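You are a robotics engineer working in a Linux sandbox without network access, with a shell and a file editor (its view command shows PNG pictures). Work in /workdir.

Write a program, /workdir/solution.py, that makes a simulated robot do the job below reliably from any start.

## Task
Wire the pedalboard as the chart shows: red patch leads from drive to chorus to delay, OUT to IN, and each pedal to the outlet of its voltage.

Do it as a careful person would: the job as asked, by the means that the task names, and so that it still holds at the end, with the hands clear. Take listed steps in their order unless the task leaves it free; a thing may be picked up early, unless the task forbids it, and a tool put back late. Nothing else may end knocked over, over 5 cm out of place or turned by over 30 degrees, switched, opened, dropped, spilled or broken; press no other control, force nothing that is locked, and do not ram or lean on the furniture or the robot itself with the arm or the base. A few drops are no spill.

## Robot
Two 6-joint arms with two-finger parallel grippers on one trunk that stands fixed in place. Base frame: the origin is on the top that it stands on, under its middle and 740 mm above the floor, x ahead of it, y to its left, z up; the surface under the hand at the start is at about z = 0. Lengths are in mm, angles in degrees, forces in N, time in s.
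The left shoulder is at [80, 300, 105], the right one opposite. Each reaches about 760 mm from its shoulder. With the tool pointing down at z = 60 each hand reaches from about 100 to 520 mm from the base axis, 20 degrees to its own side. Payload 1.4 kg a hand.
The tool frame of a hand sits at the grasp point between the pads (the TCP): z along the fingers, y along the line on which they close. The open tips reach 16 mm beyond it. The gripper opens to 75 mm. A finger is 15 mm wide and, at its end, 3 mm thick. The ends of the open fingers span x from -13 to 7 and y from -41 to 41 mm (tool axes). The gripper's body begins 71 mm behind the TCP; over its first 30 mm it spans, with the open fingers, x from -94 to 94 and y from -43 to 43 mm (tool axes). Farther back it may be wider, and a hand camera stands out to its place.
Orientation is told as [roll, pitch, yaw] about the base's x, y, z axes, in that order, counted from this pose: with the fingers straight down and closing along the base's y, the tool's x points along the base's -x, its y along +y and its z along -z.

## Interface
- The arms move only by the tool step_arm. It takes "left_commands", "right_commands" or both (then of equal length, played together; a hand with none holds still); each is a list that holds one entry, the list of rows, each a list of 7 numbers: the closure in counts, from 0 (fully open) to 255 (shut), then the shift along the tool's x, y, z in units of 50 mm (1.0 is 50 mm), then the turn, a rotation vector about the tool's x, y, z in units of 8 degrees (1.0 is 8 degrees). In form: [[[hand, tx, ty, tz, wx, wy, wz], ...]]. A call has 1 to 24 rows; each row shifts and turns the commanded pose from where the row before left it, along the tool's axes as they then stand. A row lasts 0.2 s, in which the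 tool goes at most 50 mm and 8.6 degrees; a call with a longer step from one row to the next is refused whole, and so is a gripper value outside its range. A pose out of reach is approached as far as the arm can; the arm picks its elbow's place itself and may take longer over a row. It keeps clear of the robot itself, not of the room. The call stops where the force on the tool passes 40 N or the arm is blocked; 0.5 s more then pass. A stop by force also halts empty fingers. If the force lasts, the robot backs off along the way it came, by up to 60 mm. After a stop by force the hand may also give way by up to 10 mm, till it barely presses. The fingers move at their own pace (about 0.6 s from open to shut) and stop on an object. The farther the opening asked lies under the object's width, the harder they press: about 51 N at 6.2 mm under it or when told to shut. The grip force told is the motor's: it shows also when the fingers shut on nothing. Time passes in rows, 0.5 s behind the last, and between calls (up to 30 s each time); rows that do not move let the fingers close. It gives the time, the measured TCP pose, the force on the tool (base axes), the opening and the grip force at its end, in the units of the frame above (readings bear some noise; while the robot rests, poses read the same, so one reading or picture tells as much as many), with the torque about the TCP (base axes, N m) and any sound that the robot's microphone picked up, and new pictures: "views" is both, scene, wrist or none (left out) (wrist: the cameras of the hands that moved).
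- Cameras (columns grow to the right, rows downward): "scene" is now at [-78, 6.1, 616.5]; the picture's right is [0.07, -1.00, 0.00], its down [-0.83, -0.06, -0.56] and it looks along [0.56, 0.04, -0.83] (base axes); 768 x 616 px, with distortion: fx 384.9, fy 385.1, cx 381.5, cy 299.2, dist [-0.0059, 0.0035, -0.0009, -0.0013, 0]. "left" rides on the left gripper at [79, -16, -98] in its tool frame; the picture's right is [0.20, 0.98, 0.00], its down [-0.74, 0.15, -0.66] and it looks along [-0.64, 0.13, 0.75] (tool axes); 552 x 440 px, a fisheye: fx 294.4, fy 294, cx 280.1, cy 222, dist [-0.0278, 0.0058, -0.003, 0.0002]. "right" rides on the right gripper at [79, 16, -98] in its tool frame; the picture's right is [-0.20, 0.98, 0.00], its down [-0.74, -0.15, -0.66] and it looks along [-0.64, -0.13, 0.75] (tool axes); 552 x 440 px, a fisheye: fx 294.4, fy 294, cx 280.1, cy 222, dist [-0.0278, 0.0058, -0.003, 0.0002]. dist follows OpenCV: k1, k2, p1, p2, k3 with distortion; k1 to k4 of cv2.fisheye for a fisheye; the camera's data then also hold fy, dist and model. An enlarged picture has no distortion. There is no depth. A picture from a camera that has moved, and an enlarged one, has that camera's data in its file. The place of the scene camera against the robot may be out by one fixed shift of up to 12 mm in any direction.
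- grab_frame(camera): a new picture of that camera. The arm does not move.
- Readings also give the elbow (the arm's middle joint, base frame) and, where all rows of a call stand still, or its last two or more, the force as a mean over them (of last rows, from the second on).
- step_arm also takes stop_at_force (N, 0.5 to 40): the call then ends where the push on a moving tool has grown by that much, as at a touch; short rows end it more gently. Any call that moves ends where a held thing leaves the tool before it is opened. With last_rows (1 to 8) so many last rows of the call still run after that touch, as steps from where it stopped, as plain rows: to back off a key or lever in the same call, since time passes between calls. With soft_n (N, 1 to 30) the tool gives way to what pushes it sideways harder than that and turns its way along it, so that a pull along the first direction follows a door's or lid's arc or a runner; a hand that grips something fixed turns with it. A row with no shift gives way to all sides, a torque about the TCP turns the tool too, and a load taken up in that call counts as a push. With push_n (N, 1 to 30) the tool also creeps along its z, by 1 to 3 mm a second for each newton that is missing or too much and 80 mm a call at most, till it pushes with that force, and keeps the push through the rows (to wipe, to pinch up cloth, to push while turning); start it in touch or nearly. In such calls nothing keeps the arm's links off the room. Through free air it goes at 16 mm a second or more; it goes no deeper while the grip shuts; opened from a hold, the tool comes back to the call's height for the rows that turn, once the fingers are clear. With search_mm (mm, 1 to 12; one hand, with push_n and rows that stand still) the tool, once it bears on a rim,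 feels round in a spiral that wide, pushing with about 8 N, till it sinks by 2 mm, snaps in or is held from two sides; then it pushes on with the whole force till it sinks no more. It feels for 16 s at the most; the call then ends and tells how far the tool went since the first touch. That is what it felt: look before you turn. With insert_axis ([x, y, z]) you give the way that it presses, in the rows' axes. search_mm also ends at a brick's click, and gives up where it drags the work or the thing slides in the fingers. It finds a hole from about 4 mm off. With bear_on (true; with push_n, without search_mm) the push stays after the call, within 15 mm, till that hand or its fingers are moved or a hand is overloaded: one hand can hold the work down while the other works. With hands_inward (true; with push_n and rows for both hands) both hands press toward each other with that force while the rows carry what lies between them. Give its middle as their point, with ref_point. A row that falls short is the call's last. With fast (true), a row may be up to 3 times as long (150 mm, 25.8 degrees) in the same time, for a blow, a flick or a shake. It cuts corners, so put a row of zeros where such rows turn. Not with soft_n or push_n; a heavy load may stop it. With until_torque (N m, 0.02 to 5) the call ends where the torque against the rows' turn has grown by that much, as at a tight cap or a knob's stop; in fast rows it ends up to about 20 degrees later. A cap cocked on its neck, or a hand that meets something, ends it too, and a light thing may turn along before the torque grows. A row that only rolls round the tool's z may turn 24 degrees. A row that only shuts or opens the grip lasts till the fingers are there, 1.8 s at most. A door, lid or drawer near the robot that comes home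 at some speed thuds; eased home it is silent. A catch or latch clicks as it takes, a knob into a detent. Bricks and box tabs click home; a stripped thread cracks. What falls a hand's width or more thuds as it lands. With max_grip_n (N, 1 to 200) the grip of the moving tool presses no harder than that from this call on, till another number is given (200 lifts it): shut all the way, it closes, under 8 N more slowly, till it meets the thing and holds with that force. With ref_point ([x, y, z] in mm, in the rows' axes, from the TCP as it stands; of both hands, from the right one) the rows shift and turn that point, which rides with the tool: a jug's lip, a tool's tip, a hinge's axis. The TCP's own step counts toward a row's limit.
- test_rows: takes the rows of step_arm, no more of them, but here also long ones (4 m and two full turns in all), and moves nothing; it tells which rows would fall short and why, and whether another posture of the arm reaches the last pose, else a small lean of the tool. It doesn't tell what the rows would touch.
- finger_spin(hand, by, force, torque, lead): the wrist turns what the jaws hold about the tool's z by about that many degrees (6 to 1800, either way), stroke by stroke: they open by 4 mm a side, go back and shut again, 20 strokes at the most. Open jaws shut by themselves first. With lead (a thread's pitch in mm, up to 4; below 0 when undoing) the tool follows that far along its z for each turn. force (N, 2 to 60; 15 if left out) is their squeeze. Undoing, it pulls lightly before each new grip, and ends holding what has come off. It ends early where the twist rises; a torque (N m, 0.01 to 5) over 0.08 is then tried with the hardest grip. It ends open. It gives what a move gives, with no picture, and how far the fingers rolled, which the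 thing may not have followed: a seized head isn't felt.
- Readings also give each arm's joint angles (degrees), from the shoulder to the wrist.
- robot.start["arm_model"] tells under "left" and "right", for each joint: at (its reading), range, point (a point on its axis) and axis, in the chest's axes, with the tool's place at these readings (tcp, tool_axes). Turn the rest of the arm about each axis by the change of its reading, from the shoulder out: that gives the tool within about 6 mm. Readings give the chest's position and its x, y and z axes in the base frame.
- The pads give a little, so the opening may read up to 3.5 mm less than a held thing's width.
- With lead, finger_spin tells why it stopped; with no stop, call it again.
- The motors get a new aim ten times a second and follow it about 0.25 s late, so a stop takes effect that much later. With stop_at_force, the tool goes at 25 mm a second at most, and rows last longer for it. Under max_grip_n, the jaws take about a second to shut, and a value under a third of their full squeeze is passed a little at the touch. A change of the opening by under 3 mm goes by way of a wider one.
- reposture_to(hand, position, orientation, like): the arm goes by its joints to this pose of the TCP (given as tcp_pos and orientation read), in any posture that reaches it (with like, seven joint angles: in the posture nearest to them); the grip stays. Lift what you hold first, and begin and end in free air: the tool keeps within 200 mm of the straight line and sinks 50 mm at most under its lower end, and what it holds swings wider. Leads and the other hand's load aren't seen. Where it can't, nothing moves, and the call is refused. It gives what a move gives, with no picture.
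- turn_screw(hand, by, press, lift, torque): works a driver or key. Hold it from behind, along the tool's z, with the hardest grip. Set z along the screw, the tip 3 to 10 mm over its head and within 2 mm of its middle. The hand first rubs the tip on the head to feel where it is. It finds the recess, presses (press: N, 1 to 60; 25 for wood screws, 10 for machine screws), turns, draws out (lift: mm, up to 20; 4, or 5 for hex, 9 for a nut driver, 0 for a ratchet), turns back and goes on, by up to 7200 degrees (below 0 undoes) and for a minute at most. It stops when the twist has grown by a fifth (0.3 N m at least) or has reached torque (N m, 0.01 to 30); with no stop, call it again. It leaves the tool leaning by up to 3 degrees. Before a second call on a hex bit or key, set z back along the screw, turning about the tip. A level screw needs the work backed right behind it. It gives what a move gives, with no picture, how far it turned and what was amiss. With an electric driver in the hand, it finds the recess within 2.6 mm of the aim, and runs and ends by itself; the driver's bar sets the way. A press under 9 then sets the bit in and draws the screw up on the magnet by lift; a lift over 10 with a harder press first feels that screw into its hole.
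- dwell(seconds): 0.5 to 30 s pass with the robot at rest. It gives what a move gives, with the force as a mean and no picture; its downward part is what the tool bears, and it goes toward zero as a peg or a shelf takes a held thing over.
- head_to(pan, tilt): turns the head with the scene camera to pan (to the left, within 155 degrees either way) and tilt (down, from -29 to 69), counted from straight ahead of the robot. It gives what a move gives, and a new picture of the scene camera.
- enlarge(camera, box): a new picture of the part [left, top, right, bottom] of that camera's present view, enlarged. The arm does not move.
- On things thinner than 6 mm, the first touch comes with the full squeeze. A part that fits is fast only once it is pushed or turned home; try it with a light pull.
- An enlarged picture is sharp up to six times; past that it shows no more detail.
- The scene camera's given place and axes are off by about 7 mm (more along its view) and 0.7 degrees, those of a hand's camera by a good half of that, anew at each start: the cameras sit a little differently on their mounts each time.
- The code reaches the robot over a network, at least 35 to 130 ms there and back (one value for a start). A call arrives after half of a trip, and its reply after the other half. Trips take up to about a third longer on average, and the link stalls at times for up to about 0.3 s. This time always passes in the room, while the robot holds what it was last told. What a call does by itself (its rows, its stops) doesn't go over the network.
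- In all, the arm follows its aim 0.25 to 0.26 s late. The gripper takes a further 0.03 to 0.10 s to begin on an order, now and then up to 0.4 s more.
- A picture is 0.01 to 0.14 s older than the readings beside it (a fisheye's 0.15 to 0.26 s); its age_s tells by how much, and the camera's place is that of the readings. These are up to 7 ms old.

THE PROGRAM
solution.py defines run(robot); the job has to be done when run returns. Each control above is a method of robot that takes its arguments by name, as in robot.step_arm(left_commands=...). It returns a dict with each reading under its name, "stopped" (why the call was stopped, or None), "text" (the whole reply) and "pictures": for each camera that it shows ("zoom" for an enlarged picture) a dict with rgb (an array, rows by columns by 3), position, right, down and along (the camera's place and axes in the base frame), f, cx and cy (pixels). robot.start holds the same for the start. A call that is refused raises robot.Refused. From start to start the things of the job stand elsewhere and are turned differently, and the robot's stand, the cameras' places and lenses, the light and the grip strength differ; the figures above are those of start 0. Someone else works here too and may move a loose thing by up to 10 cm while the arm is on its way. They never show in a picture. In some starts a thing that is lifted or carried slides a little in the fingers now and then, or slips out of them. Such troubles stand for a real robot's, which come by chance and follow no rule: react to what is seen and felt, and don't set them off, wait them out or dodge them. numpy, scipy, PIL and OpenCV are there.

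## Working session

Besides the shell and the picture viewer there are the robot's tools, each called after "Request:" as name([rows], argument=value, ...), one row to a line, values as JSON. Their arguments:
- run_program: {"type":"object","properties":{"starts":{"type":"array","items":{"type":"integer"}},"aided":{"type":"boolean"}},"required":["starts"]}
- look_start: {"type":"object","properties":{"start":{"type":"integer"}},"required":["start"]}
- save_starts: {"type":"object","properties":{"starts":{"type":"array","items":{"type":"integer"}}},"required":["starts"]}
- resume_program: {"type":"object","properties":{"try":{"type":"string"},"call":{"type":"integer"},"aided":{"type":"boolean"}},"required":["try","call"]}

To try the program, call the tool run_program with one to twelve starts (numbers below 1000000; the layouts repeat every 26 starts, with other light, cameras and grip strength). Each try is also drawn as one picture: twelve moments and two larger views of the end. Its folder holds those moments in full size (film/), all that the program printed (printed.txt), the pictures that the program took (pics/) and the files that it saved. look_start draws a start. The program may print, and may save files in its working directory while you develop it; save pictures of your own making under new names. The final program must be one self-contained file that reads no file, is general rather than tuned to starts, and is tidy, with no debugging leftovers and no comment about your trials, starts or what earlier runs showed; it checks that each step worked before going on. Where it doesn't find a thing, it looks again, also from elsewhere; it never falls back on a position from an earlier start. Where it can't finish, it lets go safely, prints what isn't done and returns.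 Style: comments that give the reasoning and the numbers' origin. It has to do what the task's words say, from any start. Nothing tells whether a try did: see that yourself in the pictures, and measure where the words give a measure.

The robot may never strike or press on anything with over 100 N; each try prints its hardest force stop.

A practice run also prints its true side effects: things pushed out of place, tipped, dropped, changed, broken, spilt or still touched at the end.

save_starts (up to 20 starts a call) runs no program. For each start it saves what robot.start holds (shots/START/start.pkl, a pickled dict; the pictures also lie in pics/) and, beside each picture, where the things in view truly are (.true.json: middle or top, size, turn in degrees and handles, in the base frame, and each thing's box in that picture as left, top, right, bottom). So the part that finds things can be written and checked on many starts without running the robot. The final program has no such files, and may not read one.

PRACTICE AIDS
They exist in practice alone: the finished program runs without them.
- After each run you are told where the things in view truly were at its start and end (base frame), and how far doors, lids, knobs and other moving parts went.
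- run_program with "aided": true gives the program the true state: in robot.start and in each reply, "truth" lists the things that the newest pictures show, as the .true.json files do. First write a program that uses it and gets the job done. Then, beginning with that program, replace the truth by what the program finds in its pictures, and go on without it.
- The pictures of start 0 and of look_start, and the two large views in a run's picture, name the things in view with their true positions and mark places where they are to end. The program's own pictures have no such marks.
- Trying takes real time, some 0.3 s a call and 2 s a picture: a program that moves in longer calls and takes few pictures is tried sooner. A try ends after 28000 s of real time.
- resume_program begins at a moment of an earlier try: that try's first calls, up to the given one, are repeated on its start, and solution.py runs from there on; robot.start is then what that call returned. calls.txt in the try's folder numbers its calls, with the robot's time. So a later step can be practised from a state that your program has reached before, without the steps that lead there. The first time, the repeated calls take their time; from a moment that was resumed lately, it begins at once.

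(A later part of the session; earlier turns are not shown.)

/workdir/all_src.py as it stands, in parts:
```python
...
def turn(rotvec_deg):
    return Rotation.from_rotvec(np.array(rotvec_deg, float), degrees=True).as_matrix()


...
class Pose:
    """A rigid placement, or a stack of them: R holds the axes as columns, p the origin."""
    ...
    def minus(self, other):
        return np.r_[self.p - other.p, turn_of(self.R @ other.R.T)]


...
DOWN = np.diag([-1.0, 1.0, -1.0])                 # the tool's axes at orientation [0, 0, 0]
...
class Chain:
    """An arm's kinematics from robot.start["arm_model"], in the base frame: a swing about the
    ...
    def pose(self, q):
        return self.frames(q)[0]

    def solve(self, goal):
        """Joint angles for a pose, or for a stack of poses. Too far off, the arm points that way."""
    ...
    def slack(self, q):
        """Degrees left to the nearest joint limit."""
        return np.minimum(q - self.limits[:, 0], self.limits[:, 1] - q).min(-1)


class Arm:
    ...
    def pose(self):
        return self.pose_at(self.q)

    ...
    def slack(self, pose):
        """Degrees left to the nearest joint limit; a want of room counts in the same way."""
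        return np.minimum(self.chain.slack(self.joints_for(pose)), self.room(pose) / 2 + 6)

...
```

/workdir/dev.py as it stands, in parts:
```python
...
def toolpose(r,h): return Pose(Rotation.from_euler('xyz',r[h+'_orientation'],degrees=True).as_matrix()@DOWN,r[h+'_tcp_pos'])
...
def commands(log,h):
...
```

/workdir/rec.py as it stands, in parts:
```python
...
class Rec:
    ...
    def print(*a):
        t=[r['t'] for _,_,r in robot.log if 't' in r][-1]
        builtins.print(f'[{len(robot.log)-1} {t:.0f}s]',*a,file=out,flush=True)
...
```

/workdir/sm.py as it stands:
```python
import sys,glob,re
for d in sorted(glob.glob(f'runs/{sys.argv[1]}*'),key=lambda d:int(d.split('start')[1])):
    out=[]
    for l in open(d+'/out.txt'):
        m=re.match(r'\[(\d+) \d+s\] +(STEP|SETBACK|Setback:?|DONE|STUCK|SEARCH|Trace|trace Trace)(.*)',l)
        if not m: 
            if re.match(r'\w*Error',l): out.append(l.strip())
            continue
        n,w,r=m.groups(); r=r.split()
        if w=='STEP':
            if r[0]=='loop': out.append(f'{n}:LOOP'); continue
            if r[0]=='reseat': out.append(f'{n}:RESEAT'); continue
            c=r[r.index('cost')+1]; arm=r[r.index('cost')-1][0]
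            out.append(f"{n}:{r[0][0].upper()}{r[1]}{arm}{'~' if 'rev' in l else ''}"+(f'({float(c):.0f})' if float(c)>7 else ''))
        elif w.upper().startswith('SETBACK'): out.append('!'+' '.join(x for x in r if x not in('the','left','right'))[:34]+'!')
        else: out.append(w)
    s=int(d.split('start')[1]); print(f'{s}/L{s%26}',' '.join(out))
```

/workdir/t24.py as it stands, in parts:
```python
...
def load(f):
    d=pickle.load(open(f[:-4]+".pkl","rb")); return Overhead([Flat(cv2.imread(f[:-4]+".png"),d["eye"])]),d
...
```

```bash
cd /workdir && cat src/60_bench.py && cat dev.py && cat rec.py
```

```text
# ---------------------------------------------------------------------------------------------
# The bench: what is known of the scene, and how it is kept up to date
# ---------------------------------------------------------------------------------------------
def hand_points(opening):
    """Points on the outside of the fingers, the gripper's body, its camera and the wrist (tool axes)."""
    points = [(x, side * (opening / 2 + out), CORNER[2] - up)
              for up in (0, 7, 15, 25, 40, 60) for side in (-1, 1) for out in (0, 3 + 0.4 * up)
              for x in np.linspace(-1 - 0.75 * up, 6 + 0.3 * up, 4)]
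    points += itertools.product((-94, -60, -25, 10), (-48, 0, 48), (-71, -130))
    points += itertools.product((71, 105), (-33, 0, 33), (-88, -122))
    return np.array(points, float)


class Bench:
    def __init__(self, robot):
        self.robot = robot
        self.left, self.right = self.arms = [Arm(robot, side) for side in ("left", "right")]
        self.left.other, self.right.other = self.right, self.left
        self.ends = [End(kind) for kind in [PATCH] * 4 + [BARREL] * 6]
        for k, end in enumerate(self.ends):
            end.mate = self.ends[k ^ 1]
        self.beliefs = {PATCH: {}, BARREL: {}}    # what speaks against each way to pair the plugs
        self.scene = self.views = self.overhead = None
        self.labels = []
        self.feeds = []                           # the power connections, for drive, chorus and delay
        self.misses = []                          # where fingers have come down in vain

    @property
    def filled(self):
        return {end.socket: end for end in self.ends if end.socket}

    def plugs_in(self, link):
        """How many of a connection's two sockets are filled."""
        return sum(socket in self.filled for socket in link[1:])

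    @property
    def marks(self):
        return [mark for mark in HOLES if mark.socket not in self.filled] + self.labels

    def missed(self, points):
        """What it costs to take hold where that has failed before."""
        return 4 * sum(np.linalg.norm(points - miss, axis=-1) < 15 for miss in self.misses)

    def paid_out(self, end, spot):
        """Note that the lead has hung from this end, so that the plug now at the spot is its mate."""
        end.mate.places, end.mate.laid = [spot], True
        beliefs = self.beliefs[end.kind]
        beliefs.update({pairing: CERTAIN for pairing in beliefs if frozenset((end, end.mate)) not in pairing})

    def enlarge_table(self, wide):
        """Three-fold enlargements of the table: left and right in front of the board, and beside it."""
        return [enlarged(self.robot, "scene", wide, wide.pixels(np.array([x, y, 0.0])), np.array([256, 205]))
                for x, y in ((-130, 130), (-130, -280), (110, -370))]

    def find_frame(self):
        """Find the board for the first time, turning the head if it has to. Returns the pictures."""
        for pan, tilt in ((0, 56), (15, 52), (-15, 52), (0, 45)):
            wide = View(self.robot.head_to(pan=pan, tilt=tilt)["pictures"]["scene"])
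            board = find_board(wide)
            if board is None:
                continue
            wide.pose = board.inv() @ wide.told
            coarse_register(wide, [12, 12, 12, 0.8, 0.8, 0.8])
            views = self.enlarge_table(wide)
            if len(register(views[:2], self.marks, [10, 10, 10, 0.5, 0.5, 0.5], (8, 3))) < 6:
                continue
            wide.pose = views[2].pose = views[0].pose
            self.labels = print_marks(views[:2])
            self.feeds = self.feeds or [(BARREL, ("supply", k), (pedal, POWER))
                                        for pedal, k in zip(PEDALS, outlets_for_pedals(views[:2]))]
            base = wide.pose @ wide.told.inv()    # the robot stands on the same table, so it is level
            board = base.inv()
            for arm in self.arms:
                arm.base = Pose(turn(heading(board.R[:, 0]) * Z), board.p * [1, 1, 0]).inv()
                arm.wall = find_wall(wide)
            self.scene = wide
            return views
        raise Setback("the pedalboard isn't in sight")

    def follow_frame(self):
        """The head stands still, so what its pictures show to have changed is the board's slide
        over the table. The frame goes with the board. Returns the pictures, None if it is lost."""
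        wide = View(self.robot.grab_frame(camera="scene")["pictures"]["scene"])
        wide.pose = before = self.scene.pose
        flat = [15, 15, 0.01, 0.001, 0.001, 3]
        for search in (False, True):
            if search:
                wide.pose = self.left.base.inv() @ before
                board = find_board(wide)
                if board is None:
                    return None
                wide.pose = board.inv() @ wide.pose
                coarse_register(wide, [20, 20, 0.01, 0.001, 0.001, 2])
            views = self.enlarge_table(wide)
            if len(register(views[:2], self.marks, flat, (8, 3))) >= 8:
                wide.pose = views[2].pose = views[0].pose
                for arm in self.arms:
                    arm.base = wide.pose @ before.inv() @ arm.base
                self.scene = wide
                return views
        return None

    def look_down(self, place):
        """A map of the table round a place, from a hand camera 230 mm above it. None if none gets there."""
        options = [(arm, tool_pose([*(place + 30 * way_of(yaw)), 130], yaw)) for arm in self.arms for yaw in range(-90, 91, 30)]
        options = [(arm, tool) for arm, tool in options if arm.slack(tool) > 6 and self.room(tool, OPEN) > 15]
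        if not options:
            return None
        arm, tool = max(options, key=lambda option: option[0].slack(option[1]))
        arm.move(tool, speed=48, rest=2)
        view = arm.zoom(place @ [X, Y] + 70 * np.array([X, -X, Y, -Y]))
        arm.park()
        return Overhead([view])

    def look(self, closer_at=()):
        """Take the arms out of the way, and find the board and all loose plugs."""
        closer = [maps for maps in map(self.look_down, closer_at) if maps]
        for arm in self.arms:
            arm.park()
        views = (self.scene and self.follow_frame()) or self.find_frame()
        self.overhead, self.views = Overhead(views + [self.scene]), views
        for hole, view in itertools.product(HOLES, views[:2]):    # a plug can be pulled out again by its cable
            if hole.socket in self.filled and hole.find(view, 2.5, tones(view)[0]) is not None:
                print(f"Setback: a plug has come out of the {hole.socket[0]}")
                self.filled[hole.socket].unplug()
        for kind in (PATCH, BARREL):
            ends = [end for end in self.ends if end.kind is kind]
            if not all(end.socket for end in ends):
                identify(self.overhead, ends, {end: self.projected(end) for end in ends if end.socket},
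                         self.beliefs[kind], closer)

    def projected(self, end):
        """Where a plug in a socket shows in the table's plane."""
        kind = end.kind
        boot = self.overhead.shows_at(SOCKETS[end.socket] + (kind.home - kind.length) * X)
        return Lying(kind, boot + (kind.body / 2 + 10) * X, 0.0)

    def depths(self):
        """How deep each plug sits in its socket, by six-fold enlargements; None where it doesn't show clearly."""
        depths, no_hand = {}, Pose(p=-1000 * Z)
        for name, (y, *_) in BOXES.items():
            ends = [end for socket, end in self.filled.items() if socket[0] == name]
            if ends:
                view = enlarged(self.robot, "scene", self.scene, self.scene.pixels([-20, y, SOCKET_Z]), np.array([128, 103]))
                register([view], self.marks, [0.5, 0.5, 0.5, 0.05, 0.05, 0.05], (2.5,))
            for end in ends:
                home = Pose(p=SOCKETS[end.socket] + MOUTH + end.kind.home * X)
                plug, strength = fit_plug(view, end.kind, home, [5, 0.5, 0.5, 1, 1], no_hand, 0)
                print("   depth", end.socket, round(strength, 2), plug.minus(home))
                depths[end] = plug.p[0] if strength > 0.25 else None
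        return depths

    def sight(self, arm, rough=False):
        """The tool's true pose by the marks that its camera sees; None if they aren't found.
        rough: the arm's model may still be centimetres off, so begin with the boxes' colours."""
        view = arm.view()
        believed = view.pose
        if rough:
            coarse_register(view, [15, 15, 15, 3, 3, 3])
        found = register([view], self.marks, [5, 5, 5, 2, 2, 2] if rough else [3, 3, 3, 1, 1, 1], (12, 6, 2.5))
        print("   sight", arm.side, len(found), view.pose.minus(believed))
        if len(found) < (8 if rough else 3) or sum(not mark.socket for _, mark, _ in found) < 2:
            return None                           # holes alone could be taken for their neighbours
        return view.pose @ arm.mount.inv()

    def find_fingertips(self, arm):
        """The fingers are what stays dark in pictures from several places over the table; their
        tips show where the camera truly sits. A cable can stay dark as well, and pass for a tip's
        end, so a further picture has to leave the result as it is."""
        out = 1 if arm is self.left else -1
        arm.opening, brightest, shift = 70, 0, None
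        for k, (x, y, yaw) in enumerate(((235, 160, 45), (215, 120, 60), (245, 90, 35), (225, 50, 50),
                                         (250, 130, 30), (225, 190, 55), (210, 80, 45), (240, 150, 65))):
            go(arm, arm.base @ tool_pose([x, y * out, 90], -yaw * out), speed=48, rest=2)
            tips = arm.zoom(arm.pose([CORNER + 46 * Y, CORNER - 46 * Y]))
            tips.rgb = brightest = np.maximum(brightest, tips.rgb)
            tips.pose = arm.mount
            before, shift = shift, fingertip_shift(tips, arm.gap)
            print("   tips", shift)
            if k >= 3 and shift is not None and before is not None and np.linalg.norm(shift - before) < 1:
                arm.mount = arm.mount.shifted(-shift)
                return
        raise Setback(f"the {arm.side} camera doesn't show the fingertips clearly")

    def calibrate(self, arm):
        """Look at the board from several postures, to learn the arm's errors."""
        self.find_fingertips(arm)
        out = 1 if arm is self.left else -1
        middle = BOXES["chorus" if arm is self.left else "delay"][0]
        for x, aside, z, yaw, pitch in ((-170, 70, 90, 10, 5), (-110, 120, 100, -25, 20), (-100, 30, 110, 0, 20),
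                                        (-140, -20, 130, 15, 25), (-190, 110, 90, -10, 0), (-130, 60, 90, -15, 15),
                                        (-110, -40, 100, -20, 10), (-90, 80, 100, 10, 10)):
            tool = tool_pose([x, middle + aside * out, z], yaw * out, pitch)
            if len(arm.sights) < 3 and arm.slack(tool) > 8 and arm.room(tool) > 20:
                if arm.move(tool, speed=48, rest=2):
                    arm.park()
                    continue
                tool = self.sight(arm, rough=not arm.sights)
                if tool is not None:
                    arm.learn(tool @ arm.mount)
        print("   errors", arm.errors)
        if len(arm.sights) < 2:
            raise Setback(f"the {arm.side} camera doesn't find the board")

    def obstacles(self):
        """Boxes (low corner, high corner) that the hands must keep out of."""
        boxes = [BOARD,
                 ((175, -220, 0), (400, 220, 320)),               # the chart behind it
                 ((-900, -1000, 0), (900, self.right.wall + 10, 900))]
        for name, (y, half, depth, top, _) in BOXES.items():
            boxes.append(((0, y - half, 0), (depth, y + half, top)))
            if name in PEDALS:                    # knobs and switch
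                boxes.append(((22, y - half, 0), (depth, y + half, top + 22)))
        for socket, end in self.filled.items():
            y, r = SOCKETS[socket][1], end.kind.radius
            boxes.append(((end.kind.home - end.kind.length, y - r, 0), (0, y + r, SOCKET_Z + r)))
            if end.kind is PATCH:                 # its stiff cable stands out before it bends
                boxes.append(((-70, y - 2, 0), (0, y + 2, SOCKET_Z)))
        return np.array(boxes, float)

    def room(self, tool, opening):
        """The least distance between the hand in this pose and an obstacle."""
        points, boxes = tool(hand_points(opening))[:, None], self.obstacles()
        gaps = np.maximum(np.maximum(boxes[:, 0] - points, points - boxes[:, 1]), 0)
        return np.linalg.norm(gaps, axis=-1).min()


import glob, pickle, json, sys, os
_src=''.join(open(f).read() for f in sorted(glob.glob('/workdir/src/*.py')))
open('/workdir/all_src.py','w').write(_src)
exec(compile(_src,'/workdir/all_src.py','exec'))
np.set_printoptions(precision=2,suppress=True,linewidth=220)
def loadpic(f):
    f=f[:-4] if f.endswith('.png') else f
    p=json.load(open(f+'.json')); p['rgb']=cv2.imread(f+'.png')[:,:,::-1].copy(); return p
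_r=open('/workdir/rec.py').read();exec(_r[:_r.index('class Rec')]);loadlog=_loadlog
def V(p):
    if 'rgb' not in p: p=dict(p,rgb=cv2.imread(p['file'])[:,:,::-1].copy())
    return View(p)
def save(im,name='a'):
    cv2.imwrite(f'/workdir/v/{name}.png',np.nan_to_num(im).clip(0,255).astype(np.uint8)[...,::-1] if im.ndim==3 else np.nan_to_num(im).clip(0,255).astype(np.uint8))
def tile(ims,cols):
    h=max(i.shape[0] for i in ims);w=max(i.shape[1] for i in ims)
    out=np.zeros((h*((len(ims)+cols-1)//cols),w*min(cols,len(ims)),3),np.float32)
    for k,i in enumerate(ims):
        if i.ndim==2:i=np.dstack([i]*3)
        out[k//cols*h:k//cols*h+i.shape[0],k%cols*w:k%cols*w+i.shape[1]]=np.nan_to_num(i)
    return out
def toolpose(r,h): return Pose(Rotation.from_euler('xyz',r[h+'_orientation'],degrees=True).as_matrix()@DOWN,r[h+'_tcp_pos'])
def draw_plug(v,kind,pose,tool=None,gap=0,col=(0,255,0),im=None):
    im=v.rgb.copy() if im is None else im
    pts,_,_=outline(kind,pose.inv()(v.pose.p))
    hid=behind_fingers((tool.inv()@pose)(pts),tool.inv()(v.pose.p),gap) if tool is not None else np.zeros(len(pts),bool)
    for p,hh in zip(v.pixels(pose(pts)),hid): cv2.circle(im,tuple(int(round(x)) for x in p),1,(0,0,255) if hh else col,-1)
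    return im
def commands(log,h):
    "commanded pose after each call"
    cmd=toolpose(log[0][2],h); out={}
    for i,(n,k,r) in enumerate(log):
        if n=='step_arm' and h+'_commands' in k:
            for row in k[h+'_commands'][0]: cmd=cmd@Pose(turn(np.array(row[4:])*8),np.array(row[1:4])*50)
            out[i]=cmd
        if n=='step_arm' and r['stopped']: cmd=toolpose(r,h)
        if n=='reposture_to' and k['hand']==h: cmd=Pose(Rotation.from_euler('xyz',k['orientation'],degrees=True).as_matrix()@DOWN,k['position'])
    return out
def notes(run): return pickle.load(open(glob.glob(f'/workdir/runs/{run}*')[0]+'/notes.pkl','rb'))
def note(*a,**k): pass
def pic(log,i):
    p=log[i][2]['pictures']; return V(next(iter(p.values())))
def labels_of(log):
    i=[i for i,l in enumerate(log) if l[0]=='head_to'][0]
    s=pic(log,i); B=find_board(s); s.pose=B.inv()@s.told; coarse_register(s,[12]*3+[.8]*3)
    zs=[pic(log,i+k) for k in (1,2,3)]
    for z in zs: z.pose=s.pose
    register(zs[:2],HOLES,[10]*3+[.5]*3,(8,3)); return print_marks(zs[:2]),zs
def look_of(run,n):
    log=loadlog(run); k=[k for w,i,k in notes(run) if w=='look' and i==n][0]
    vs=[pic(log,j) for j in [i for i in range(n+1) if log[i][0]=='enlarge' and log[i][1]['camera']=='scene'][-3:]]
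    for v in vs: v.pose=Pose(*k['scene'])
    return Overhead(vs),vs,k
import pickle, glob as _glob, os as _os
def _loadlog(run):
    d=_glob.glob(f'/workdir/runs/{run}*')[0]
    log=pickle.load(open(d+'/log.pkl','rb'))
    fs={}
    for f in sorted(_glob.glob(d+'/pics/*.png'),key=lambda f:int(_os.path.basename(f).split('_')[0])):
        fs.setdefault(f[:-4].split('_')[-1],[]).append(f)
    for n,k,r in log[::-1]:
        for c,p in r.get('pictures',{}).items():
            if 'file' not in p: p['file']=fs[c].pop()
    return log
class Rec:
    def __init__(s,robot,resume=None):
        s.robot=robot; s.Refused=robot.Refused; s.old=[]
        if resume:
            s.old=_loadlog(resume[0])[:resume[1]+1]; s.start=s.fat(s.old.pop(0)[2])
        else: s.start=robot.start
        s.log=[('start',{},s.slim(s.start))]
    def fat(s,r):
        return dict(r,pictures={c:dict(p,rgb=cv2.imread(p['file'])[:,:,::-1].copy()) for c,p in r['pictures'].items()})
    def slim(s,r):
        return {k:({c:{a:b for a,b in p.items() if a!='rgb'} for c,p in v.items()} if k=='pictures' else v) for k,v in r.items()}
    def __getattr__(s,n):
        def f(**k):
            if s.old:
                n0,k,r=s.old.pop(0); assert n0==n,(n0,n,len(s.log)); r=s.fat(r)
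            else: r=getattr(s.robot,n)(**k)
            s.log.append((n,k,s.slim(r))); return r
        return f
    def save(s): pickle.dump(s.log,open('log.pkl','wb'))
def _top(o,plugs=(),lines=()):
    im=np.ascontiguousarray(o.rgb.copy())
    P=lambda p:tuple(int(v) for v in cells(p)[::-1])
    for k,l in enumerate(lines):
        if l is not None:
            for p in l[::2]: cv2.circle(im,P(p),1,[(0,255,255),(255,0,255),(255,255,0),(255,255,255),(80,160,255)][k//2%5],-1)
    for p in plugs:
        if p: cv2.line(im,P(p.at(0.)),P(p.at(p.kind.length)),(0,255,0),1); cv2.circle(im,P(p.at(0.)),2,(0,255,0),-1)
    im=np.ascontiguousarray(im[::-1,::-1])
    for k,p in enumerate(plugs):
        if p:
            c=P(p.at(-8.)); cv2.putText(im,'%d'%k,(im.shape[1]-c[0],im.shape[0]-c[1]),0,.45,(255,255,255),1)
    return im.clip(0,255).astype(np.uint8)
_run=run
def run(robot):
    global print, note
    import builtins, traceback, time
    np.set_printoptions(precision=1,suppress=True,linewidth=200)
    robot=Rec(robot,globals().get('RESUME'))
    out=open('out.txt','w'); notes=[]
    plain=lambda v:(v.R,v.p) if isinstance(v,Pose) else v
    def print(*a):
        t=[r['t'] for _,_,r in robot.log if 't' in r][-1]
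        builtins.print(f'[{len(robot.log)-1} {t:.0f}s]',*a,file=out,flush=True)
    def note(what_,bench=None,**k):
        n=len(robot.log)-1
        if bench:
            cv2.imwrite(f'top_{n:03d}.jpg',_top(bench.overhead,[e.seen for e in bench.ends],[None if e.socket else e.cable for e in bench.ends])[...,::-1])
            k=dict(caught=[e.caught for e in bench.ends],traced=[e.traced for e in bench.ends],mates=[bench.ends.index(e.mate) for e in bench.ends],sure=[e.sureness for e in bench.ends],scene=bench.scene.pose,base=bench.left.base,sockets=[e.socket for e in bench.ends],errors=[a.errors for a in bench.arms],
                ends=[(e.seen and (e.seen.middle,e.seen.yaw,e.seen.score),e.cable,[t if isinstance(t,str) else (t[0],t[1].side) for t in e.tried],e.home) for e in bench.ends])
            print('look base',bench.left.base.p[:2],round(heading(bench.left.base.R[:,0]),1),[None if e.socket else e.seen and round(float(e.seen.score),2) for e in bench.ends],'mates',' '.join(f'{k}-{bench.ends.index(e.mate)}:{e.sureness:.0f}' for k,e in enumerate(bench.ends) if k<bench.ends.index(e.mate)))
        notes.append((what_,n,{a:plain(b) for a,b in k.items()}))
    try: _run(robot)
    except Exception: print(traceback.format_exc())
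    finally: robot.save(); pickle.dump(notes,open('notes.pkl','wb'))
if 'INJECT' in globals():
    _nts=pickle.load(open(_glob.glob(f'/workdir/runs/{INJECT[0]}*')[0]+'/notes.pkl','rb'))
    _looks=[(i,k) for w,i,k in _nts if w=='look']
    RESUME=(INJECT[0],_looks[2][0]); _advance=advance; _state=[]
    def advance(bench):
        if len(bench.robot.log)>_looks[1][0]+3 and not _state:
            _state.append(1); bench.look(); bench.robot.old=[]
            k=[k for i,k in _looks if i==INJECT[1]][0]
            for e,s,(seen,cable,tried,home) in zip(bench.ends,k['sockets'],k['ends']):
                e.socket=s; e.seen=seen and Lying(e.kind,*seen); e.places=[e.seen]*bool(seen); e.home=home; e.cable=None
            for e,h,m in zip(bench.ends,k['caught'],k['mates']): e.caught=h; e.mate=bench.ends[m]
            for kd in (PATCH,BARREL): bench.beliefs[kd].clear(); bench.beliefs[kd][frozenset(frozenset((e,e.mate)) for e in bench.ends if e.kind is kd)]=0
            r=bench.robot.dwell(seconds=0.5)
            for arm in bench.arms: arm.take(r); arm.reset_command()
        return _advance(bench)
```

```bash
cd /workdir && python - <<'E'
from dev import *
L=loadlog('037_start277')
print(type(L), len(L))
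import numpy as np
np.set_printoptions(precision=1,suppress=True,linewidth=200)
print(L[0].keys() if isinstance(L[0],dict) else L[0])
E
sed -n 125,145p runs/037_start277/calls.txt | cut -c1-250
```

```text
<class 'list'> 1463
('start', {}, {'stopped': None, 'text': 't: 0.0\nleft_tcp_pos: [397.4, 293.9, 114.4]\nleft_orientation: [-0.7, 0.7, 0.3]\nleft_force: [1.0, 0.1, -0.4]\nleft_torque: [-0.02, 0.03, -0.02]\nleft_finger_gap: 75.2\nleft_finger_force: 0.1\nleft_joint angles: [0.6, 25.2, 0.0, 76.3, 79.2, 89.3, 0.9]\nleft_elbow: [193.1, 298.5, 343.7]\nright_tcp_pos: [398.1, -294.4, 121.6]\nright_orientation: [0.7, 1.3, -0.2]\nright_force: [-0.4, 0.0, 0.0]\nright_torque: [-0.01, -0.01, -0.03]\nright_finger_gap: 74.9\nright_finger_force: 0.0\nright_joint angles: [0.5, 26.0, 0.0, 73.5, 81.7, 89.3, 0.7]\nright_elbow: [197.0, -296.1, 341.7]\nchest position: [-0.1, 0.1, 104.9]\nchest axes: [[1.0, 0.0, 0.0], [0.0, 1.0, 0.0], [0.0, 0.0, 1.0]]\nhead pan, tilt: [1.8, 58.8]', 't': 0.0, 'left_tcp_pos': [397.4, 293.9, 114.4], 'left_orientation': [-0.7, 0.7, 0.3], 'left_force': [1.0, 0.1, -0.4], 'left_torque': [-0.02, 0.03, -0.02], 'left_finger_gap': 75.2, 'left_finger_force': 0.1, 'left_joint angles': [0.6, 25.2, 0.0, 76.3, 79.2, 89.3, 0.9], 'left_elbow': [193.1, 298.5, 343.7], 'right_tcp_pos': [398.1, -294.4, 121.6], 'right_orientation': [0.7, 1.3, -0.2], 'right_force': [-0.4, 0.0, 0.0], 'right_torque': [-0.01, -0.01, -0.03], 'right_finger_gap': 74.9, 'right_finger_force': 0.0, 'right_joint angles': [0.5, 26.0, 0.0, 73.5, 81.7, 89.3, 0.7], 'right_elbow': [197.0, -296.1, 341.7], 'chest position': [-0.1, 0.1, 104.9], 'chest axes': [[1.0, 0.0, 0.0], [0.0, 1.0, 0.0], [0.0, 0.0, 1.0]], 'head pan, tilt': [1.8, 58.8], 'pictures': {'scene': {'position': array([-81.6,   2.5, 612.7]), 'right':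 array([ 0., -1.,  0.]), 'down': array([-0.9, -0. , -0.5]), 'along': array([ 0.5,  0. , -0.9]), 'f': 374.5, 'cx': 381.5, 'cy': 299.2, 'fy': 374.8, 'dist': array([-0.,  0., -0., -0.,  0.]), 'model': 'radial', 'age_s': 0.068, 'file': '/workdir/runs/037_start277/pics/000_scene.png'}, 'right': {'position': array([ 322.1, -278.5,  220.8]), 'right': array([0.2, 1. , 0. ]), 'down': array([ 0.8, -0.2,  0.6]), 'along': array([ 0.6, -0.1, -0.8]), 'f': 294.4, 'cx': 280.1, 'cy': 222.0, 'fy': 294.0, 'dist': array([-0.,  0., -0.,  0.]), 'model': 'fisheye', 'age_s': 0.156, 'file': '/workdir/runs/037_start277/pics/000_right.png'}, 'left': {'position': array([320.6, 277.9, 214.2]), 'right': array([-0.2,  1. , -0. ]), 'down': array([0.7, 0.2, 0.6]), 'along': array([ 0.6,  0.1, -0.8]), 'f': 294.4, 'cx': 280.1, 'cy': 222.0, 'fy': 294.0, 'dist': array([-0.,  0., -0.,  0.]), 'model': 'fisheye', 'age_s': 0.155, 'file': '/workdir/runs/037_start277/pics/000_left.png'}}, 'arm_model': {'left': {'at': [0.55, 25.19, 0.0, 76.28, 79.24, 89.26, 0.87], 'range': [[-148.0, 173.0], [-88.0, 118.0], [0.0, 0.0], [2.0, 175.0], [-88.0, 88.0], [2.0, 178.0], [-118.0, 118.0]], 'point': [[60.0, 300.0, -40.9], [80.0, 299.8, 0.0], [80.0, 299.8, 0.0], [192.4, 298.7, 238.9], [444.4, 296.3, 249.0], [483.0, 295.9, 174.5], [443.0, 295.8, 139.7]], 'axis': [[0.0, 0.0, -1.0], [0.0097, 1.0, 0.0], [0.0, 0.0, 0.0], [0.0097, 1.0, 0.0], [0.0097, 1.0, 0.0], [0.9999, -0.0097, -0.0124], [0.0125, 0.0128, 0.9998]], 'slides': [False, False, False, False, False, False, False], 'tcp': [397.4, 293.9, 9.3], 'tool_axes': [[-0.9999, -0.0055, 0.0126], [-0.0057, 0.9999, -0.0127], [-0.0125, -0.0128, -0.9998]]}, 'right': {'at': [0.5, 26.03, 0.0, 73.47, 81.75, 89.29, 0.73], 'range': [[-148.0, 173.0], [-88.0, 118.0], [0.0, 0.0], [2.0, 175.0], [-88.0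, 88.0], [2.0, 178.0], [-118.0, 118.0]], 'point': [[60.0, -300.0, -40.9], [80.0, -299.8, 0.0], [80.0, -299.8, 0.0], [195.9, -298.8, 237.2], [447.4, -296.6, 256.0], [485.3, -296.3, 181.1], [445.0, -296.2, 146.7]], 'axis': [[0.0, 0.0, 1.0], [-0.0088, 1.0, 0.0], [0.0, 0.0, 0.0], [-0.0088, 1.0, 0.0], [-0.0088, 1.0, 0.0], [-0.9997, -0.0088, 0.0219], [-0.022, 0.0121, -0.9997]], 'slides': [False, False, False, False, False, False, False], 'tcp': [398.1, -294.4, 16.7], 'tool_axes': [[-0.9998, 0.004, 0.022], [0.0042, 0.9999, 0.0121], [-0.022, 0.0121, -0.9997]]}}})
125 156.1 s step_arm
126 157.4 s step_arm
127 158.6 s step_arm
128 159.7 s step_arm
129 161.0 s step_arm
130 162.1 s step_arm
131 163.5 s step_arm
132 165.2 s step_arm
133 167.6 s step_arm
134 168.5 s reposture_to
135 171.3 s step_arm
136 172.1 s reposture_to
137 174.6 s step_arm
138 175.3 s reposture_to
139 176.6 s step_arm
140 177.4 s reposture_to
141 177.4 s grab_frame
142 177.5 s enlarge
143 177.6 s enlarge
144 177.6 s enlarge
145 182.1 s test_rows
```

```bash
cd /workdir && python - <<'E'
from dev import *
L=loadlog('037_start277')
np.set_printoptions(precision=1,suppress=True,linewidth=200)
ch=Chain(L[0][2],'right')
C=commands(L,'right')
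for i in range(118,141):
    n,k,r=L[i]
    if 'right_tcp_pos' in r:
        print(i,n,len(k.get('right_commands',[[]])[0]),np.array(r['right_tcp_pos']),np.array(r['right_joint angles']),ch.solve(toolpose(r,'right')), ch.solve(C[i]) if i in C else '', r['right_finger_gap'])
        for l in r['text'].split('\n'):
            if 'reach' in l or 'posture' in l: print('     ',l[:400])
# rows of 133
cmd=C[132]
for row in L[133][1]['right_commands'][0]:
    cmd=cmd@Pose(turn(np.array(row[4:])*8),np.array(row[1:4])*50)
    q=ch.solve(cmd); print(cmd.p,q,ch.slack(q), ch.pose(q).minus(cmd))
print(ch.limits)
E
sed -n 1,200p runs/037_start277/out.txt | awk -F'[][ ]' '$2>=104 && $2<=150' | cut -c1-250
```

```text
118 step_arm 1 [170.1  23.4  50.3] [ 70.    5.8   0.  116.3  35.1  82.3 -20.3] [ 70.    5.8 116.3  35.1  82.3 -20.3] [ 70.    4.8 115.4  36.6  82.5 -20.1] 9.6
119 step_arm 1 [170.1  21.8  69.5] [ 69.9   4.4   0.  113.2  39.7  82.3 -20.3] [ 69.9   4.4 113.3  39.6  82.3 -20.3] [ 70.    3.5 112.1  41.2  82.5 -20.1] 9.6
120 step_arm 1 [170.   21.3  89.4] [ 69.9   3.5   0.  109.6  44.2  82.3 -20.3] [ 69.9   3.5 109.6  44.3  82.3 -20.2] [ 70.    2.5 108.5  45.7  82.5 -20.1] 9.6
121 step_arm 10 [ 226.8 -188.4  155.6] [ 32.9 -27.8   0.  119.   64.8  88.   -3.4] [ 32.8 -27.7 119.   64.8  88.   -3.4] [ 31.8 -27.9 117.9  65.6  87.2  -4.2] 9.6
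122 step_arm 3 [ 226.9 -189.8  193. ] [ 32.4 -26.3   0.  109.7  71.9  87.8  -3.5] [ 32.4 -26.3 109.6  71.9  87.9  -3.5] [ 31.7 -25.7 108.8  72.5  87.1  -4.3] 9.6
123 step_arm 3 [ 220.4 -194.7  235.9] [ 32.  -31.3   0.  103.8  74.6  87.6  -3.7] [ 32.  -31.3 103.8  74.6  87.5  -3.8] [ 31.3 -31.2 102.9  74.6  86.5  -4.5] 9.6
124 step_arm 3 [ 219.1 -195.6  277.4] [ 31.7 -33.9   0.   97.4  75.4  87.2  -3.7] [ 31.5 -33.8  97.3  75.4  87.   -3.9] [ 30.6 -33.8  96.7  76.   85.8  -4.8] 9.6
125 step_arm 3 [ 214.8 -198.8  317.4] [ 30.4 -35.3   0.   90.5  76.4  85.7  -4.4] [ 30.2 -35.3  90.5  76.4  85.5  -4.6] [ 29.7 -35.4  90.3  76.5  84.8  -5.1] 9.6
126 step_arm 3 [ 209.1 -203.1  354.4] [ 28.1 -37.1   0.   85.   75.9  83.3  -5.3] [ 27.9 -37.1  85.1  75.8  83.1  -5.4] [ 28.4 -36.8  84.5  74.4  83.2  -5.5] 9.6
127 step_arm 3 [ 207.1 -205.2  391.1] [ 25.3 -37.7   0.   79.8  74.   80.5  -6. ] [ 24.9 -37.6  79.7  74.2  80.1  -6.1] [ 26.2 -37.6  79.1  72.5  80.9  -5.8] 9.6
128 step_arm 3 [ 203.4 -206.3  428.8] [ 25.  -38.    0.   74.9  71.3  80.   -5.8] [ 24.5 -38.   74.9  71.3  79.5  -6. ] [ 22.7 -38.1  74.4  69.8  77.   -6. ] 9.6
129 step_arm 3 [ 200.  -206.5  466.1] [ 16.9 -38.4   0.   71.4  67.1  71.6  -5.2] [ 17.3 -38.3  71.3  67.1  72.   -5.2] [ 16.3 -38.2  70.4  66.   70.4  -4.6] 9.6
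130 step_arm 3 [ 205.9 -206.7  499.3] [  0.  -36.7   0.   67.9  62.6  54.8  -4.1] [ -0.5 -36.7  67.9  62.6  54.3  -4.1] [  4.6 -36.5  67.4  60.9  58.2  -3.3] 9.6
131 step_arm 4 [ 201.2 -202.8  533.8] [ -3.1 -37.    0.   66.5  55.2  51.   -0.1] [ -3.4 -37.   66.4  55.2  50.7  -0. ] [-15.3 -37.   67.   51.3  38.4   3.3] 9.6
132 step_arm 6 [ 200.  -200.8  567.5] [ -8.3 -36.7   0.   65.8  45.8  46.3   6.6] [-53.1 -41.3  91.8 -47.9  10.8  83.4] [-34.1 -40.4  75.   23.   22.   26. ] 9.6
133 step_arm 23 [ 200.3 -202.   596.2] [-24.9 -39.7   0.   73.3  23.   34.4  25.4] [ 150.4  -26.    77.8  255.9  149.4 -149.5] [  3.3 -32.9  64.3  15.   64.   17.9] 9.6
      right hand out of reach, approached as far as the arm can: row 9 (row 9: the arm can't take that pose from this posture; short by 12.0 mm and 2.0 degrees)
134 reposture_to 0 [ 203.3 -204.   597.8] [-27.1 -39.7   0.   74.3  19.8  33.   28. ] [-24.1 -39.2  73.   23.2  35.6  24.9]  9.6
135 step_arm 24 [ 103.3 -140.6  528.6] [-18.7 -55.7   0.  118.3 -85.4  15.   22.4] [ 161.6  -52.7  118.7  -44.   165.1 -158.4] [ 122.5  -28.8   74.8   87.3  132.2 -117.3] 9.6
      right hand out of reach, approached as far as the arm can: row 11 (row 11: joint 4 at its end (1 is at the shoulder); short by 14.0 mm and 8.0 degrees)
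136 reposture_to 0 [ 103.  -140.1  527.8] [-18.9 -55.7   0.  118.2 -85.9  14.8  23. ] [ 161.1  -52.8  118.5  -42.4  165.2 -156.9]  9.6
137 step_arm 24 [ 112.1 -138.2  564.7] [-32.7 -51.2   0.  109.9 -87.   28.1  58.8] [ 147.5  -48.9  110.2  -33.2  151.9 -121.4] [142.  -49.9  94.1  13.2 147.3 -52.7] 9.6
      right hand out of reach, approached as far as the arm can: row 9 (row 9: joint 4 at its end (1 is at the shoulder); short by 14.0 mm and 5.0 degrees)
138 reposture_to 0 [ 111.4 -137.9  564.9] [-32.7 -51.2   0.  110.  -87.2  28.3  58.8] [ 147.5  -48.9  110.3  -33.3  151.8 -121.5]  9.6
139 step_arm 24 [ 116.4 -135.9  569.6] [-38.4 -51.3   0.  108.4 -87.7  29.6  61.9] [ 141.8  -47.2  108.8  -31.2  150.5 -118.4] [  5.4 -46.5 101.7  59.   84.3 -40.5] 35.6
      right hand out of reach, approached as far as the arm can: row 2 (row 2: joint 4 at its end (1 is at the shoulder); short by 9.0 mm and 3.0 degrees)
140 reposture_to 0 [ 115.4 -135.6  570.1] [-38.1 -51.4   0.  108.4 -87.5  29.9  61.8] [ 141.9  -47.2  108.9  -31.2  150.2 -118.2]  35.6
[ 199.8 -199.7  572. ] [-34.1 -40.4  75.   22.9  22.   26.1] 20.028319766160294 [-0.  0. -0. -0.  0.  0.]
[ 195.2 -196.6  567. ] [ 145.7  -25.8   79.5  249.2  158.1 -153.5] -161.18610174534874 [-0.  0. -0. -0.  0.  0.]
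[ 195.2 -196.5  568.1] [ 145.4  -26.    79.8  250.1  158.2 -152.5] -162.09295614291977 [-0.  0. -0. -0.  0.  0.]
[ 195.2 -196.4  570. ] [ 144.7  -26.4   80.3  251.8  158.5 -150.7] -163.77524728349243 [-0.  0. -0. -0.  0.  0.]
[ 195.1 -196.2  573. ] [ 143.9  -27.    81.1  254.3  158.8 -148.1] -166.32318442963899 [-0.  0. -0. -0.  0.  0.]
[ 195.  -195.9  577.4] [ 143.2  -27.7   81.9  257.6  158.8 -144.8] -169.58105250400428 [-0.  0. -0. -0.  0.  0.]
[ 196.4 -198.   585.9] [ 142.8  -28.4   82.5  261.   156.9 -141.6] -173.01774068011338 [-0.  0. -0. -0.  0.  0.]
[ 206.7 -205.3  592.4] [-36.4 -40.9  80.4   4.5  24.5  40.5] 22.458290571793867 [-0.  0. -0. -0.  0.  0.]
[ 199.  -200.   607.6] [ 145.3  -28.3   79.8  267.1  153.1 -139.1] -179.11570269742072 [-0.  0. -0. -0.  0.  0.]
[ 200.4 -201.9  615. ] [-31.6 -39.6  76.3   6.5  30.5  37.9] 28.454611456066942 [-0.  0. -0. -0.  0.  0.]
[ 199.7 -202.3  625.3] [-27.1 -38.6  74.3   9.2  35.1  34.9] 33.05003026057668 [-0.  0. -0. -0.  0.  0.]
[ 199.1 -203.   635.7] [-21.7 -37.6  72.   12.1  40.3  31.4] 38.32464859915712 [-0.  0. -0. -0.  0.  0.]
[ 198.6 -203.7  645.7] [-16.1 -36.5  70.   14.3  45.7  28. ] 43.726223421171596 [-0.  0. -0. -0.  0.  0.]
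[ 198.1 -204.5  654.9] [-10.8 -35.6  68.3  15.8  50.7  25.1] 44.50984310108303 [-0. -0. -0. -0.  0.  0.]
[ 197.8 -205.2  662.8] [ -6.4 -34.8  67.   16.5  54.9  22.7] 43.19025558769183 [-0. -0. -0. -0.  0.  0.]
[ 197.6 -205.7  669.4] [ -2.9 -34.1  66.   16.7  58.2  20.9] 42.207853678982794 [-0. -0. -0. -0.  0.  0.]
[ 197.4 -206.2  674.5] [ -0.3 -33.6  65.3  16.7  60.6  19.7] 41.5057595036485 [-0. -0. -0. -0.  0.  0.]
[ 194.8 -206.5  682.3] [  1.4 -33.3  64.8  15.3  62.2  18.8] 41.031362983828835 [-0. -0. -0. -0.  0.  0.]
[ 194.7 -206.7  684.6] [  2.5 -33.   64.5  15.2  63.2  18.3] 40.738994314625835 [-0. -0. -0. -0.  0.  0.]
[ 194.7 -206.9  685.9] [  3.  -32.9  64.4  15.1  63.8  18. ] 40.5859758688941 [-0. -0. -0. -0.  0.  0.]
[ 194.7 -206.9  686.3] [  3.2 -32.9  64.3  15.   64.   17.9] 40.5286272036875 [-0. -0. -0. -0.  0.  0.]
[ 194.7 -206.9  686.4] [  3.3 -32.9  64.3  15.   64.   17.9] 40.52034523110077 [-0. -0. -0. -0.  0.  0.]
[ 194.7 -206.9  686.4] [  3.3 -32.9  64.3  15.   64.   17.9] 40.52034523110077 [-0. -0. -0. -0.  0.  0.]
[[-148.   173. ]
 [ -88.   118. ]
 [  23.8  175. ]
 [ -88.    88. ]
 [   2.   178. ]
 [-118.   118. ]]
[104 130s] look base [-329.5  -55.4] -1.4 [1.0, 0.97, 0.96, 0.79, 1.0, 1.0, 0.98, 1.0, None, 1.0] mates 0-1:14 2-3:14 4-5:10 6-7:14 8-9:10
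[107 130s] STEP hoist 6 [-165.5  -31.9] 91 right cost 2.0 ('supply', 2) ([124.0, -447.0], -9) ('pitch', 20, '')
[109 139s]    fit 0.54 [ 6.4  3.7 -0.8] [-0.   0.6 -0.4]
[110 140s]    down 19.0 [ 2.1 -1.   0.7  0.2 -0.  -0.5] [ 1.6 -0.2  2. ]
[111 141s]    down 16.0 [ 0.1  0.5  0.2  0.2 -0.2  0. ] [0.6 0.2 1.9]
[112 142s]    down 6.5 [ 0.  -1.2 -0.8 -0.3  0.2 -0.1] [-0.6  0.2  2. ]
[113 143s]    round 11.7 0.0
[114 144s]    down -1 [-0.8 -0.8  2.2 -0.1  0.  -0.4] [ 1.6 -1.1  5.8]
[120 149s]    gap 9.6
[121 152s]    up 130 [ 0.8 -1.8 -2.2 -0.5  0.8 -0.3] 9.6
[122 153s]    up 169 [-0.2 -1.1 -0.4  0.  -0.  -0.1] 9.6
[123 154s]    up 208 [ 3.5  1.8 -3.3 -0.2  0.7 -0.1] 9.6
[124 155s]    up 247 [ 2.   0.8 -5.1 -0.5  1.3  0. ] 9.6
[125 156s]    up 286 [ 3.5  2.  -5.9 -0.5  1.1 -0.1] 9.6
[126 157s]    up 325 [ 6.3  4.3 -4.1 -0.5  0.9 -0.1] 9.6
[127 159s]    up 365 [ 5.4  4.5 -2.4 -0.1  0.6 -0.1] 9.6
[128 160s]    up 404 [ 6.1  3.9 -2.1  0.8  1.1  0. ] 9.6
[129 161s]    up 443 [ 6.5  2.8 -2.  -0.2  0.8  0.4] 9.6
[130 162s]    up 482 [-2.   3.1  1.  -0.4 -0.9  0.8] 9.6
[131 164s]    up 521 [ 0.1 -1.   2.9  1.  -0.6  0.2] 9.6
[132 165s]    up 560 [ 2.4  1.6 -6.4 -0.6  0.6 -0.7] 9.6
[133 168s]    short: ["right hand out of reach, approached as far as the arm can: row 9 (row 9: the arm can't take that pose from this posture; short by 12.0 mm and 2.0 degrees)"]
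[134 168s]    first the right arm was stopped (out of reach)
[135 171s]    short: ['right hand out of reach, approached as far as the arm can: row 11 (row 11: joint 4 at its end (1 is at the shoulder); short by 14.0 mm and 8.0 degrees)']
[136 172s]    trace 
[136 172s] Setback: the right arm can't reach
[137 175s]    short: ['right hand out of reach, approached as far as the arm can: row 9 (row 9: joint 4 at its end (1 is at the shoulder); short by 14.0 mm and 5.0 degrees)']
[138 175s] Setback in letting go: the right arm can't reach
[139 177s]    short: ['right hand out of reach, approached as far as the arm can: row 2 (row 2: joint 4 at its end (1 is at the shoulder); short by 9.0 mm and 3.0 degrees)']
[144 177s] look base [-329.5  -55.4] -1.4 [1.0, 1.0, 0.96, 0.79, 1.0, 1.0, 1.0, 0.86, None, 1.0] mates 0-1:14 2-3:14 4-5:12 6-7:14 8-9:12
```

```bash
cd /workdir && python - <<'E'
from dev import *
import glob,os
np.set_printoptions(precision=1,suppress=True,linewidth=200)
for d in sorted(glob.glob('runs/03[457]_*')):
    L=pickle.load(open(d+'/log.pkl','rb'))
    out=[]
    for h in ('left','right'):
        ch=Chain(L[0][2],h)
        cmd=toolpose(L[0][2],h); rs=[]
        for i,(n,k,r) in enumerate(L):
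            if n=='step_arm' and h+'_commands' in k:
                for row in k[h+'_commands'][0]:
                    cmd=cmd@Pose(turn(np.array(row[4:])*8),np.array(row[1:4])*50)
                    w=cmd(ch.wrist)-ch.points[0]; rs.append((np.hypot(*w[:2]),cmd.p[2],i))
            if n=='step_arm' and r['stopped']: cmd=toolpose(r,h)
            if n=='reposture_to' and k['hand']==h: cmd=Pose(Rotation.from_euler('xyz',k['orientation'],degrees=True).as_matrix()@DOWN,k['position'])
        out.append(np.array(min(rs)))
    print(os.path.basename(d),*out)
print(ch.wrist)
E
```

```text
034_start215 [149.8  36.2 217. ] [ 69.3 346.5 639. ]
034_start217 [145.9  88.2  13. ] [  63.4  571.3 1072. ]
034_start220 [164.7 152.1 191. ] [ 70.7 360.5 623. ]
034_start221 [177.6 189.6 182. ] [ 59.6 361.4  81. ]
034_start222 [165.8 175.1 203. ] [ 36.1 373.6 149. ]
034_start224 [170.9 193.5 176. ] [ 75.6 366.3 577. ]
034_start225 [130.6  24.  194. ] [ 57.8 370.3  83. ]
034_start226 [143.6 126.  192. ] [ 23.  539.4 777. ]
034_start229 [169.3 171.7 217. ] [  0.2 687.4 146. ]
034_start231 [161.  170.1 177. ] [ 26.  578.6 147. ]
034_start232 [160.4 129.2 287. ] [ 59.7 368.4  82. ]
034_start233 [165.5 208.7 180. ] [ 75.1 360.2 595. ]
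035_start228 [170.4  42.1 327. ] [ 63.3 360.4 606. ]
035_start230 [156.6 127.6 381. ] [ 67.4 373.8 758. ]
035_start238 [161.4 195.6 248. ] [ 70.4 379.2 595. ]
035_start242 [110.  125.5 233. ] [139.7 378.7 200. ]
035_start243 [151.   89.5  13. ] [   0.4  511.7 1133. ]
035_start252 [184.1 256.6 863. ] [188.3 261.2   2. ]
035_start255 [171.  172.1 182. ] [ 44.4 454.4  80. ]
035_start260 [144.1 136.8 317. ] [ 56.2 360.1 144. ]
035_start262 [170.4 218.5 175. ] [ 64.1 357.5 602. ]
035_start263 [175.5 130.5 321. ] [ 65.3 353.6 102. ]
035_start265 [163.2 191.3 174. ] [ 63.3 374.5  79. ]
035_start267 [149.7  37.  219. ] [ 69.1 345.9 597. ]
037_start268 [117.2  78.8 282. ] [ 48.4 551.1 433. ]
037_start269 [155.8  40.6 349. ] [ 17.1 548.1 133. ]
037_start272 [160.9 138.  166. ] [  1.2 519.6 138. ]
037_start273 [177.4 189.8 168. ] [ 37.3 540.4 132. ]
037_start276 [161.8 194.4 223. ] [  5.9 524.4 188. ]
037_start277 [127.2  38.  947. ] [  0.  529.5 322. ]
037_start278 [142.1  34.9 197. ] [ 50.2 572.7 163. ]
037_start280 [169.1  40.2 370. ] [  5.8 582.7 216. ]
037_start282 [156.1 126.2 186. ] [ 57.6 374.9 155. ]
037_start291 [159.1 201.2 168. ] [ 27.7 555.3 137. ]
037_start293 [149.8  34.5 197. ] [ 69.6 347.1 545. ]
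037_start317 [157.2 199.4 162. ] [ 31.  555.1 131. ]
[ -43.9    0.  -166.3]
```

```bash
cd /workdir && cat t66.py && python sm.py 037 | cut -c1-420
```

```text
from d3 import *
ims=[]
for d in sorted(glob.glob('runs/037_*'),key=lambda d:int(d.split('start')[1])%26):
    r=d[5:]; nts=notes(r); looks=[(i,k) for w,i,k in nts if w=='look']
    hs=[i for w,i,k in nts if w=='move' and k['what']=='hoist']
    if not hs: continue
    a=[i for i,k in looks if i<=hs[0]][-1]; b=[i for i,k in looks if i>hs[0]][0]
    pair=[]
    for n in (a,b):
        im=cv2.imread(f'{d}/top_{n:03d}.jpg')[80:620,330:1000,::-1]
        im=cv2.resize(im,None,fx=.4,fy=.4,interpolation=cv2.INTER_AREA).copy(); cv2.putText(im,f"{r[9:]} L{int(r[9:])%26}",(2,14),0,.5,(255,255,255),1); pair.append(im)
    ims.append(np.hstack(pair))
save(tile(ims,3))
268/L8 50:H8r 117:P2l 166:P3l 207:C1r~ !arm was stopped on its way down! 229:C1l !arm was stopped (out of reach)! 247:C1l(13) !arm was stopped (out of reach)! 264:P0l(14) 320:P1l !arm was held back! 364:P1l 409:H4r 469:C5r 516:C5r 550:P5l 608:P9l(11) 660:H7r 727:C6r 763:P6l 815:LOOP DONE
269/L9 49:H6r(9) 108:H5r 177:T9l(16) 204:T9l(18) 224:P2l 280:P3r 323:P1l(10) 373:P0l 414:C4r 457:P4l 505:P7r 578:T9l(22) 605:H8r(22) !hand holds 16.7 mm instead of 10.8! 630:C8r~(19) !hand holds 17.4 mm instead of 10.8! 657:C9r(18) 683:H9r 741:P8r 801:LOOP DONE
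272/L12 46:H8r 109:H5r 165:P3l(9) 225:P2l 265:P0l(14) 312:P1l 355:T4r(8) 385:P4l 438:P9r 540:H6r 595:P7r DONE
273/L13 46:H8r 108:H5r 167:P3l 228:P2r 273:P1l(14) 325:P0l 368:C4r 411:P4l 460:P9r 523:H6r 580:P7r DONE
276/L16 46:H6r 104:H4r 164:H8r 222:P3l 272:P2r 325:P0l(19) 380:P1l 426:C5r 467:P5l 513:P7r 579:P9r DONE
277/L17 46:H8r 107:H6r !arm can't reach! !in letting go: arm can't reach! 154:T6l(18) 184:H6r(12) !arm was stopped (out of reach)! !in letting go: arm can't reach! 207:C6r~(13) !arm was stopped (out of reach)! !in letting go: arm can't reach! 229:H7r(10) !arm was stopped (out of reach)! !in letting go: arm can't reach! 252:C7r~(14) !arm was stopped (out of reach)! !in letting go: arm can't reach! 275:H6r(16) !arm was
278/L18 46:H6r 113:T8r 134:H8r 193:P1l 245:P0l 288:P3l(7) 338:P2l 377:R8r 427:P9l 481:C7r 517:P7l 565:H4r 623:P5r DONE
280/L20 46:H4r 112:T9r(12) !arm was stopped (stopped in row 1 ! 138:T9r(12) !arm was stopped (stopped in row 1 ! 164:T8r(14) 190:H8r 245:P1l 299:P0r 342:P2l(19) 397:P3l 443:C9r 485:P9l 531:P5r 592:H6r 650:P7r DONE
282/L22 46:H6r 124:H8r(8) 185:P1l(9) 251:P0l 301:P3l(15) 353:P2l !patch plug doesn't enter its socke! 433:P2l 502:C9r 545:P9l 596:C7r 636:P7l 687:H4r 745:P5r DONE
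291/L5 46:H8r 112:H5r 167:P1l 222:P0r 275:P3l(11) 326:P2l 368:C4r 409:T4r 429:P4l 482:P9r 547:T6r(8) 571:H6r 630:P7r DONE
293/L7 46:H4r 110:H6r 170:P2l 226:P3l 273:T1l(10) 291:P1l(8) 335:P0l 375:P7l 429:C5r 470:P5l 516:H9r(10) 573:P8r DONE
317/L5 46:H8r 105:H5r 161:P2l 220:P3r 267:P1l(12) 318:P0l 358:C4r 402:P4l 448:P9r 523:T7r(16) 547:H6r 603:P7r DONE
```

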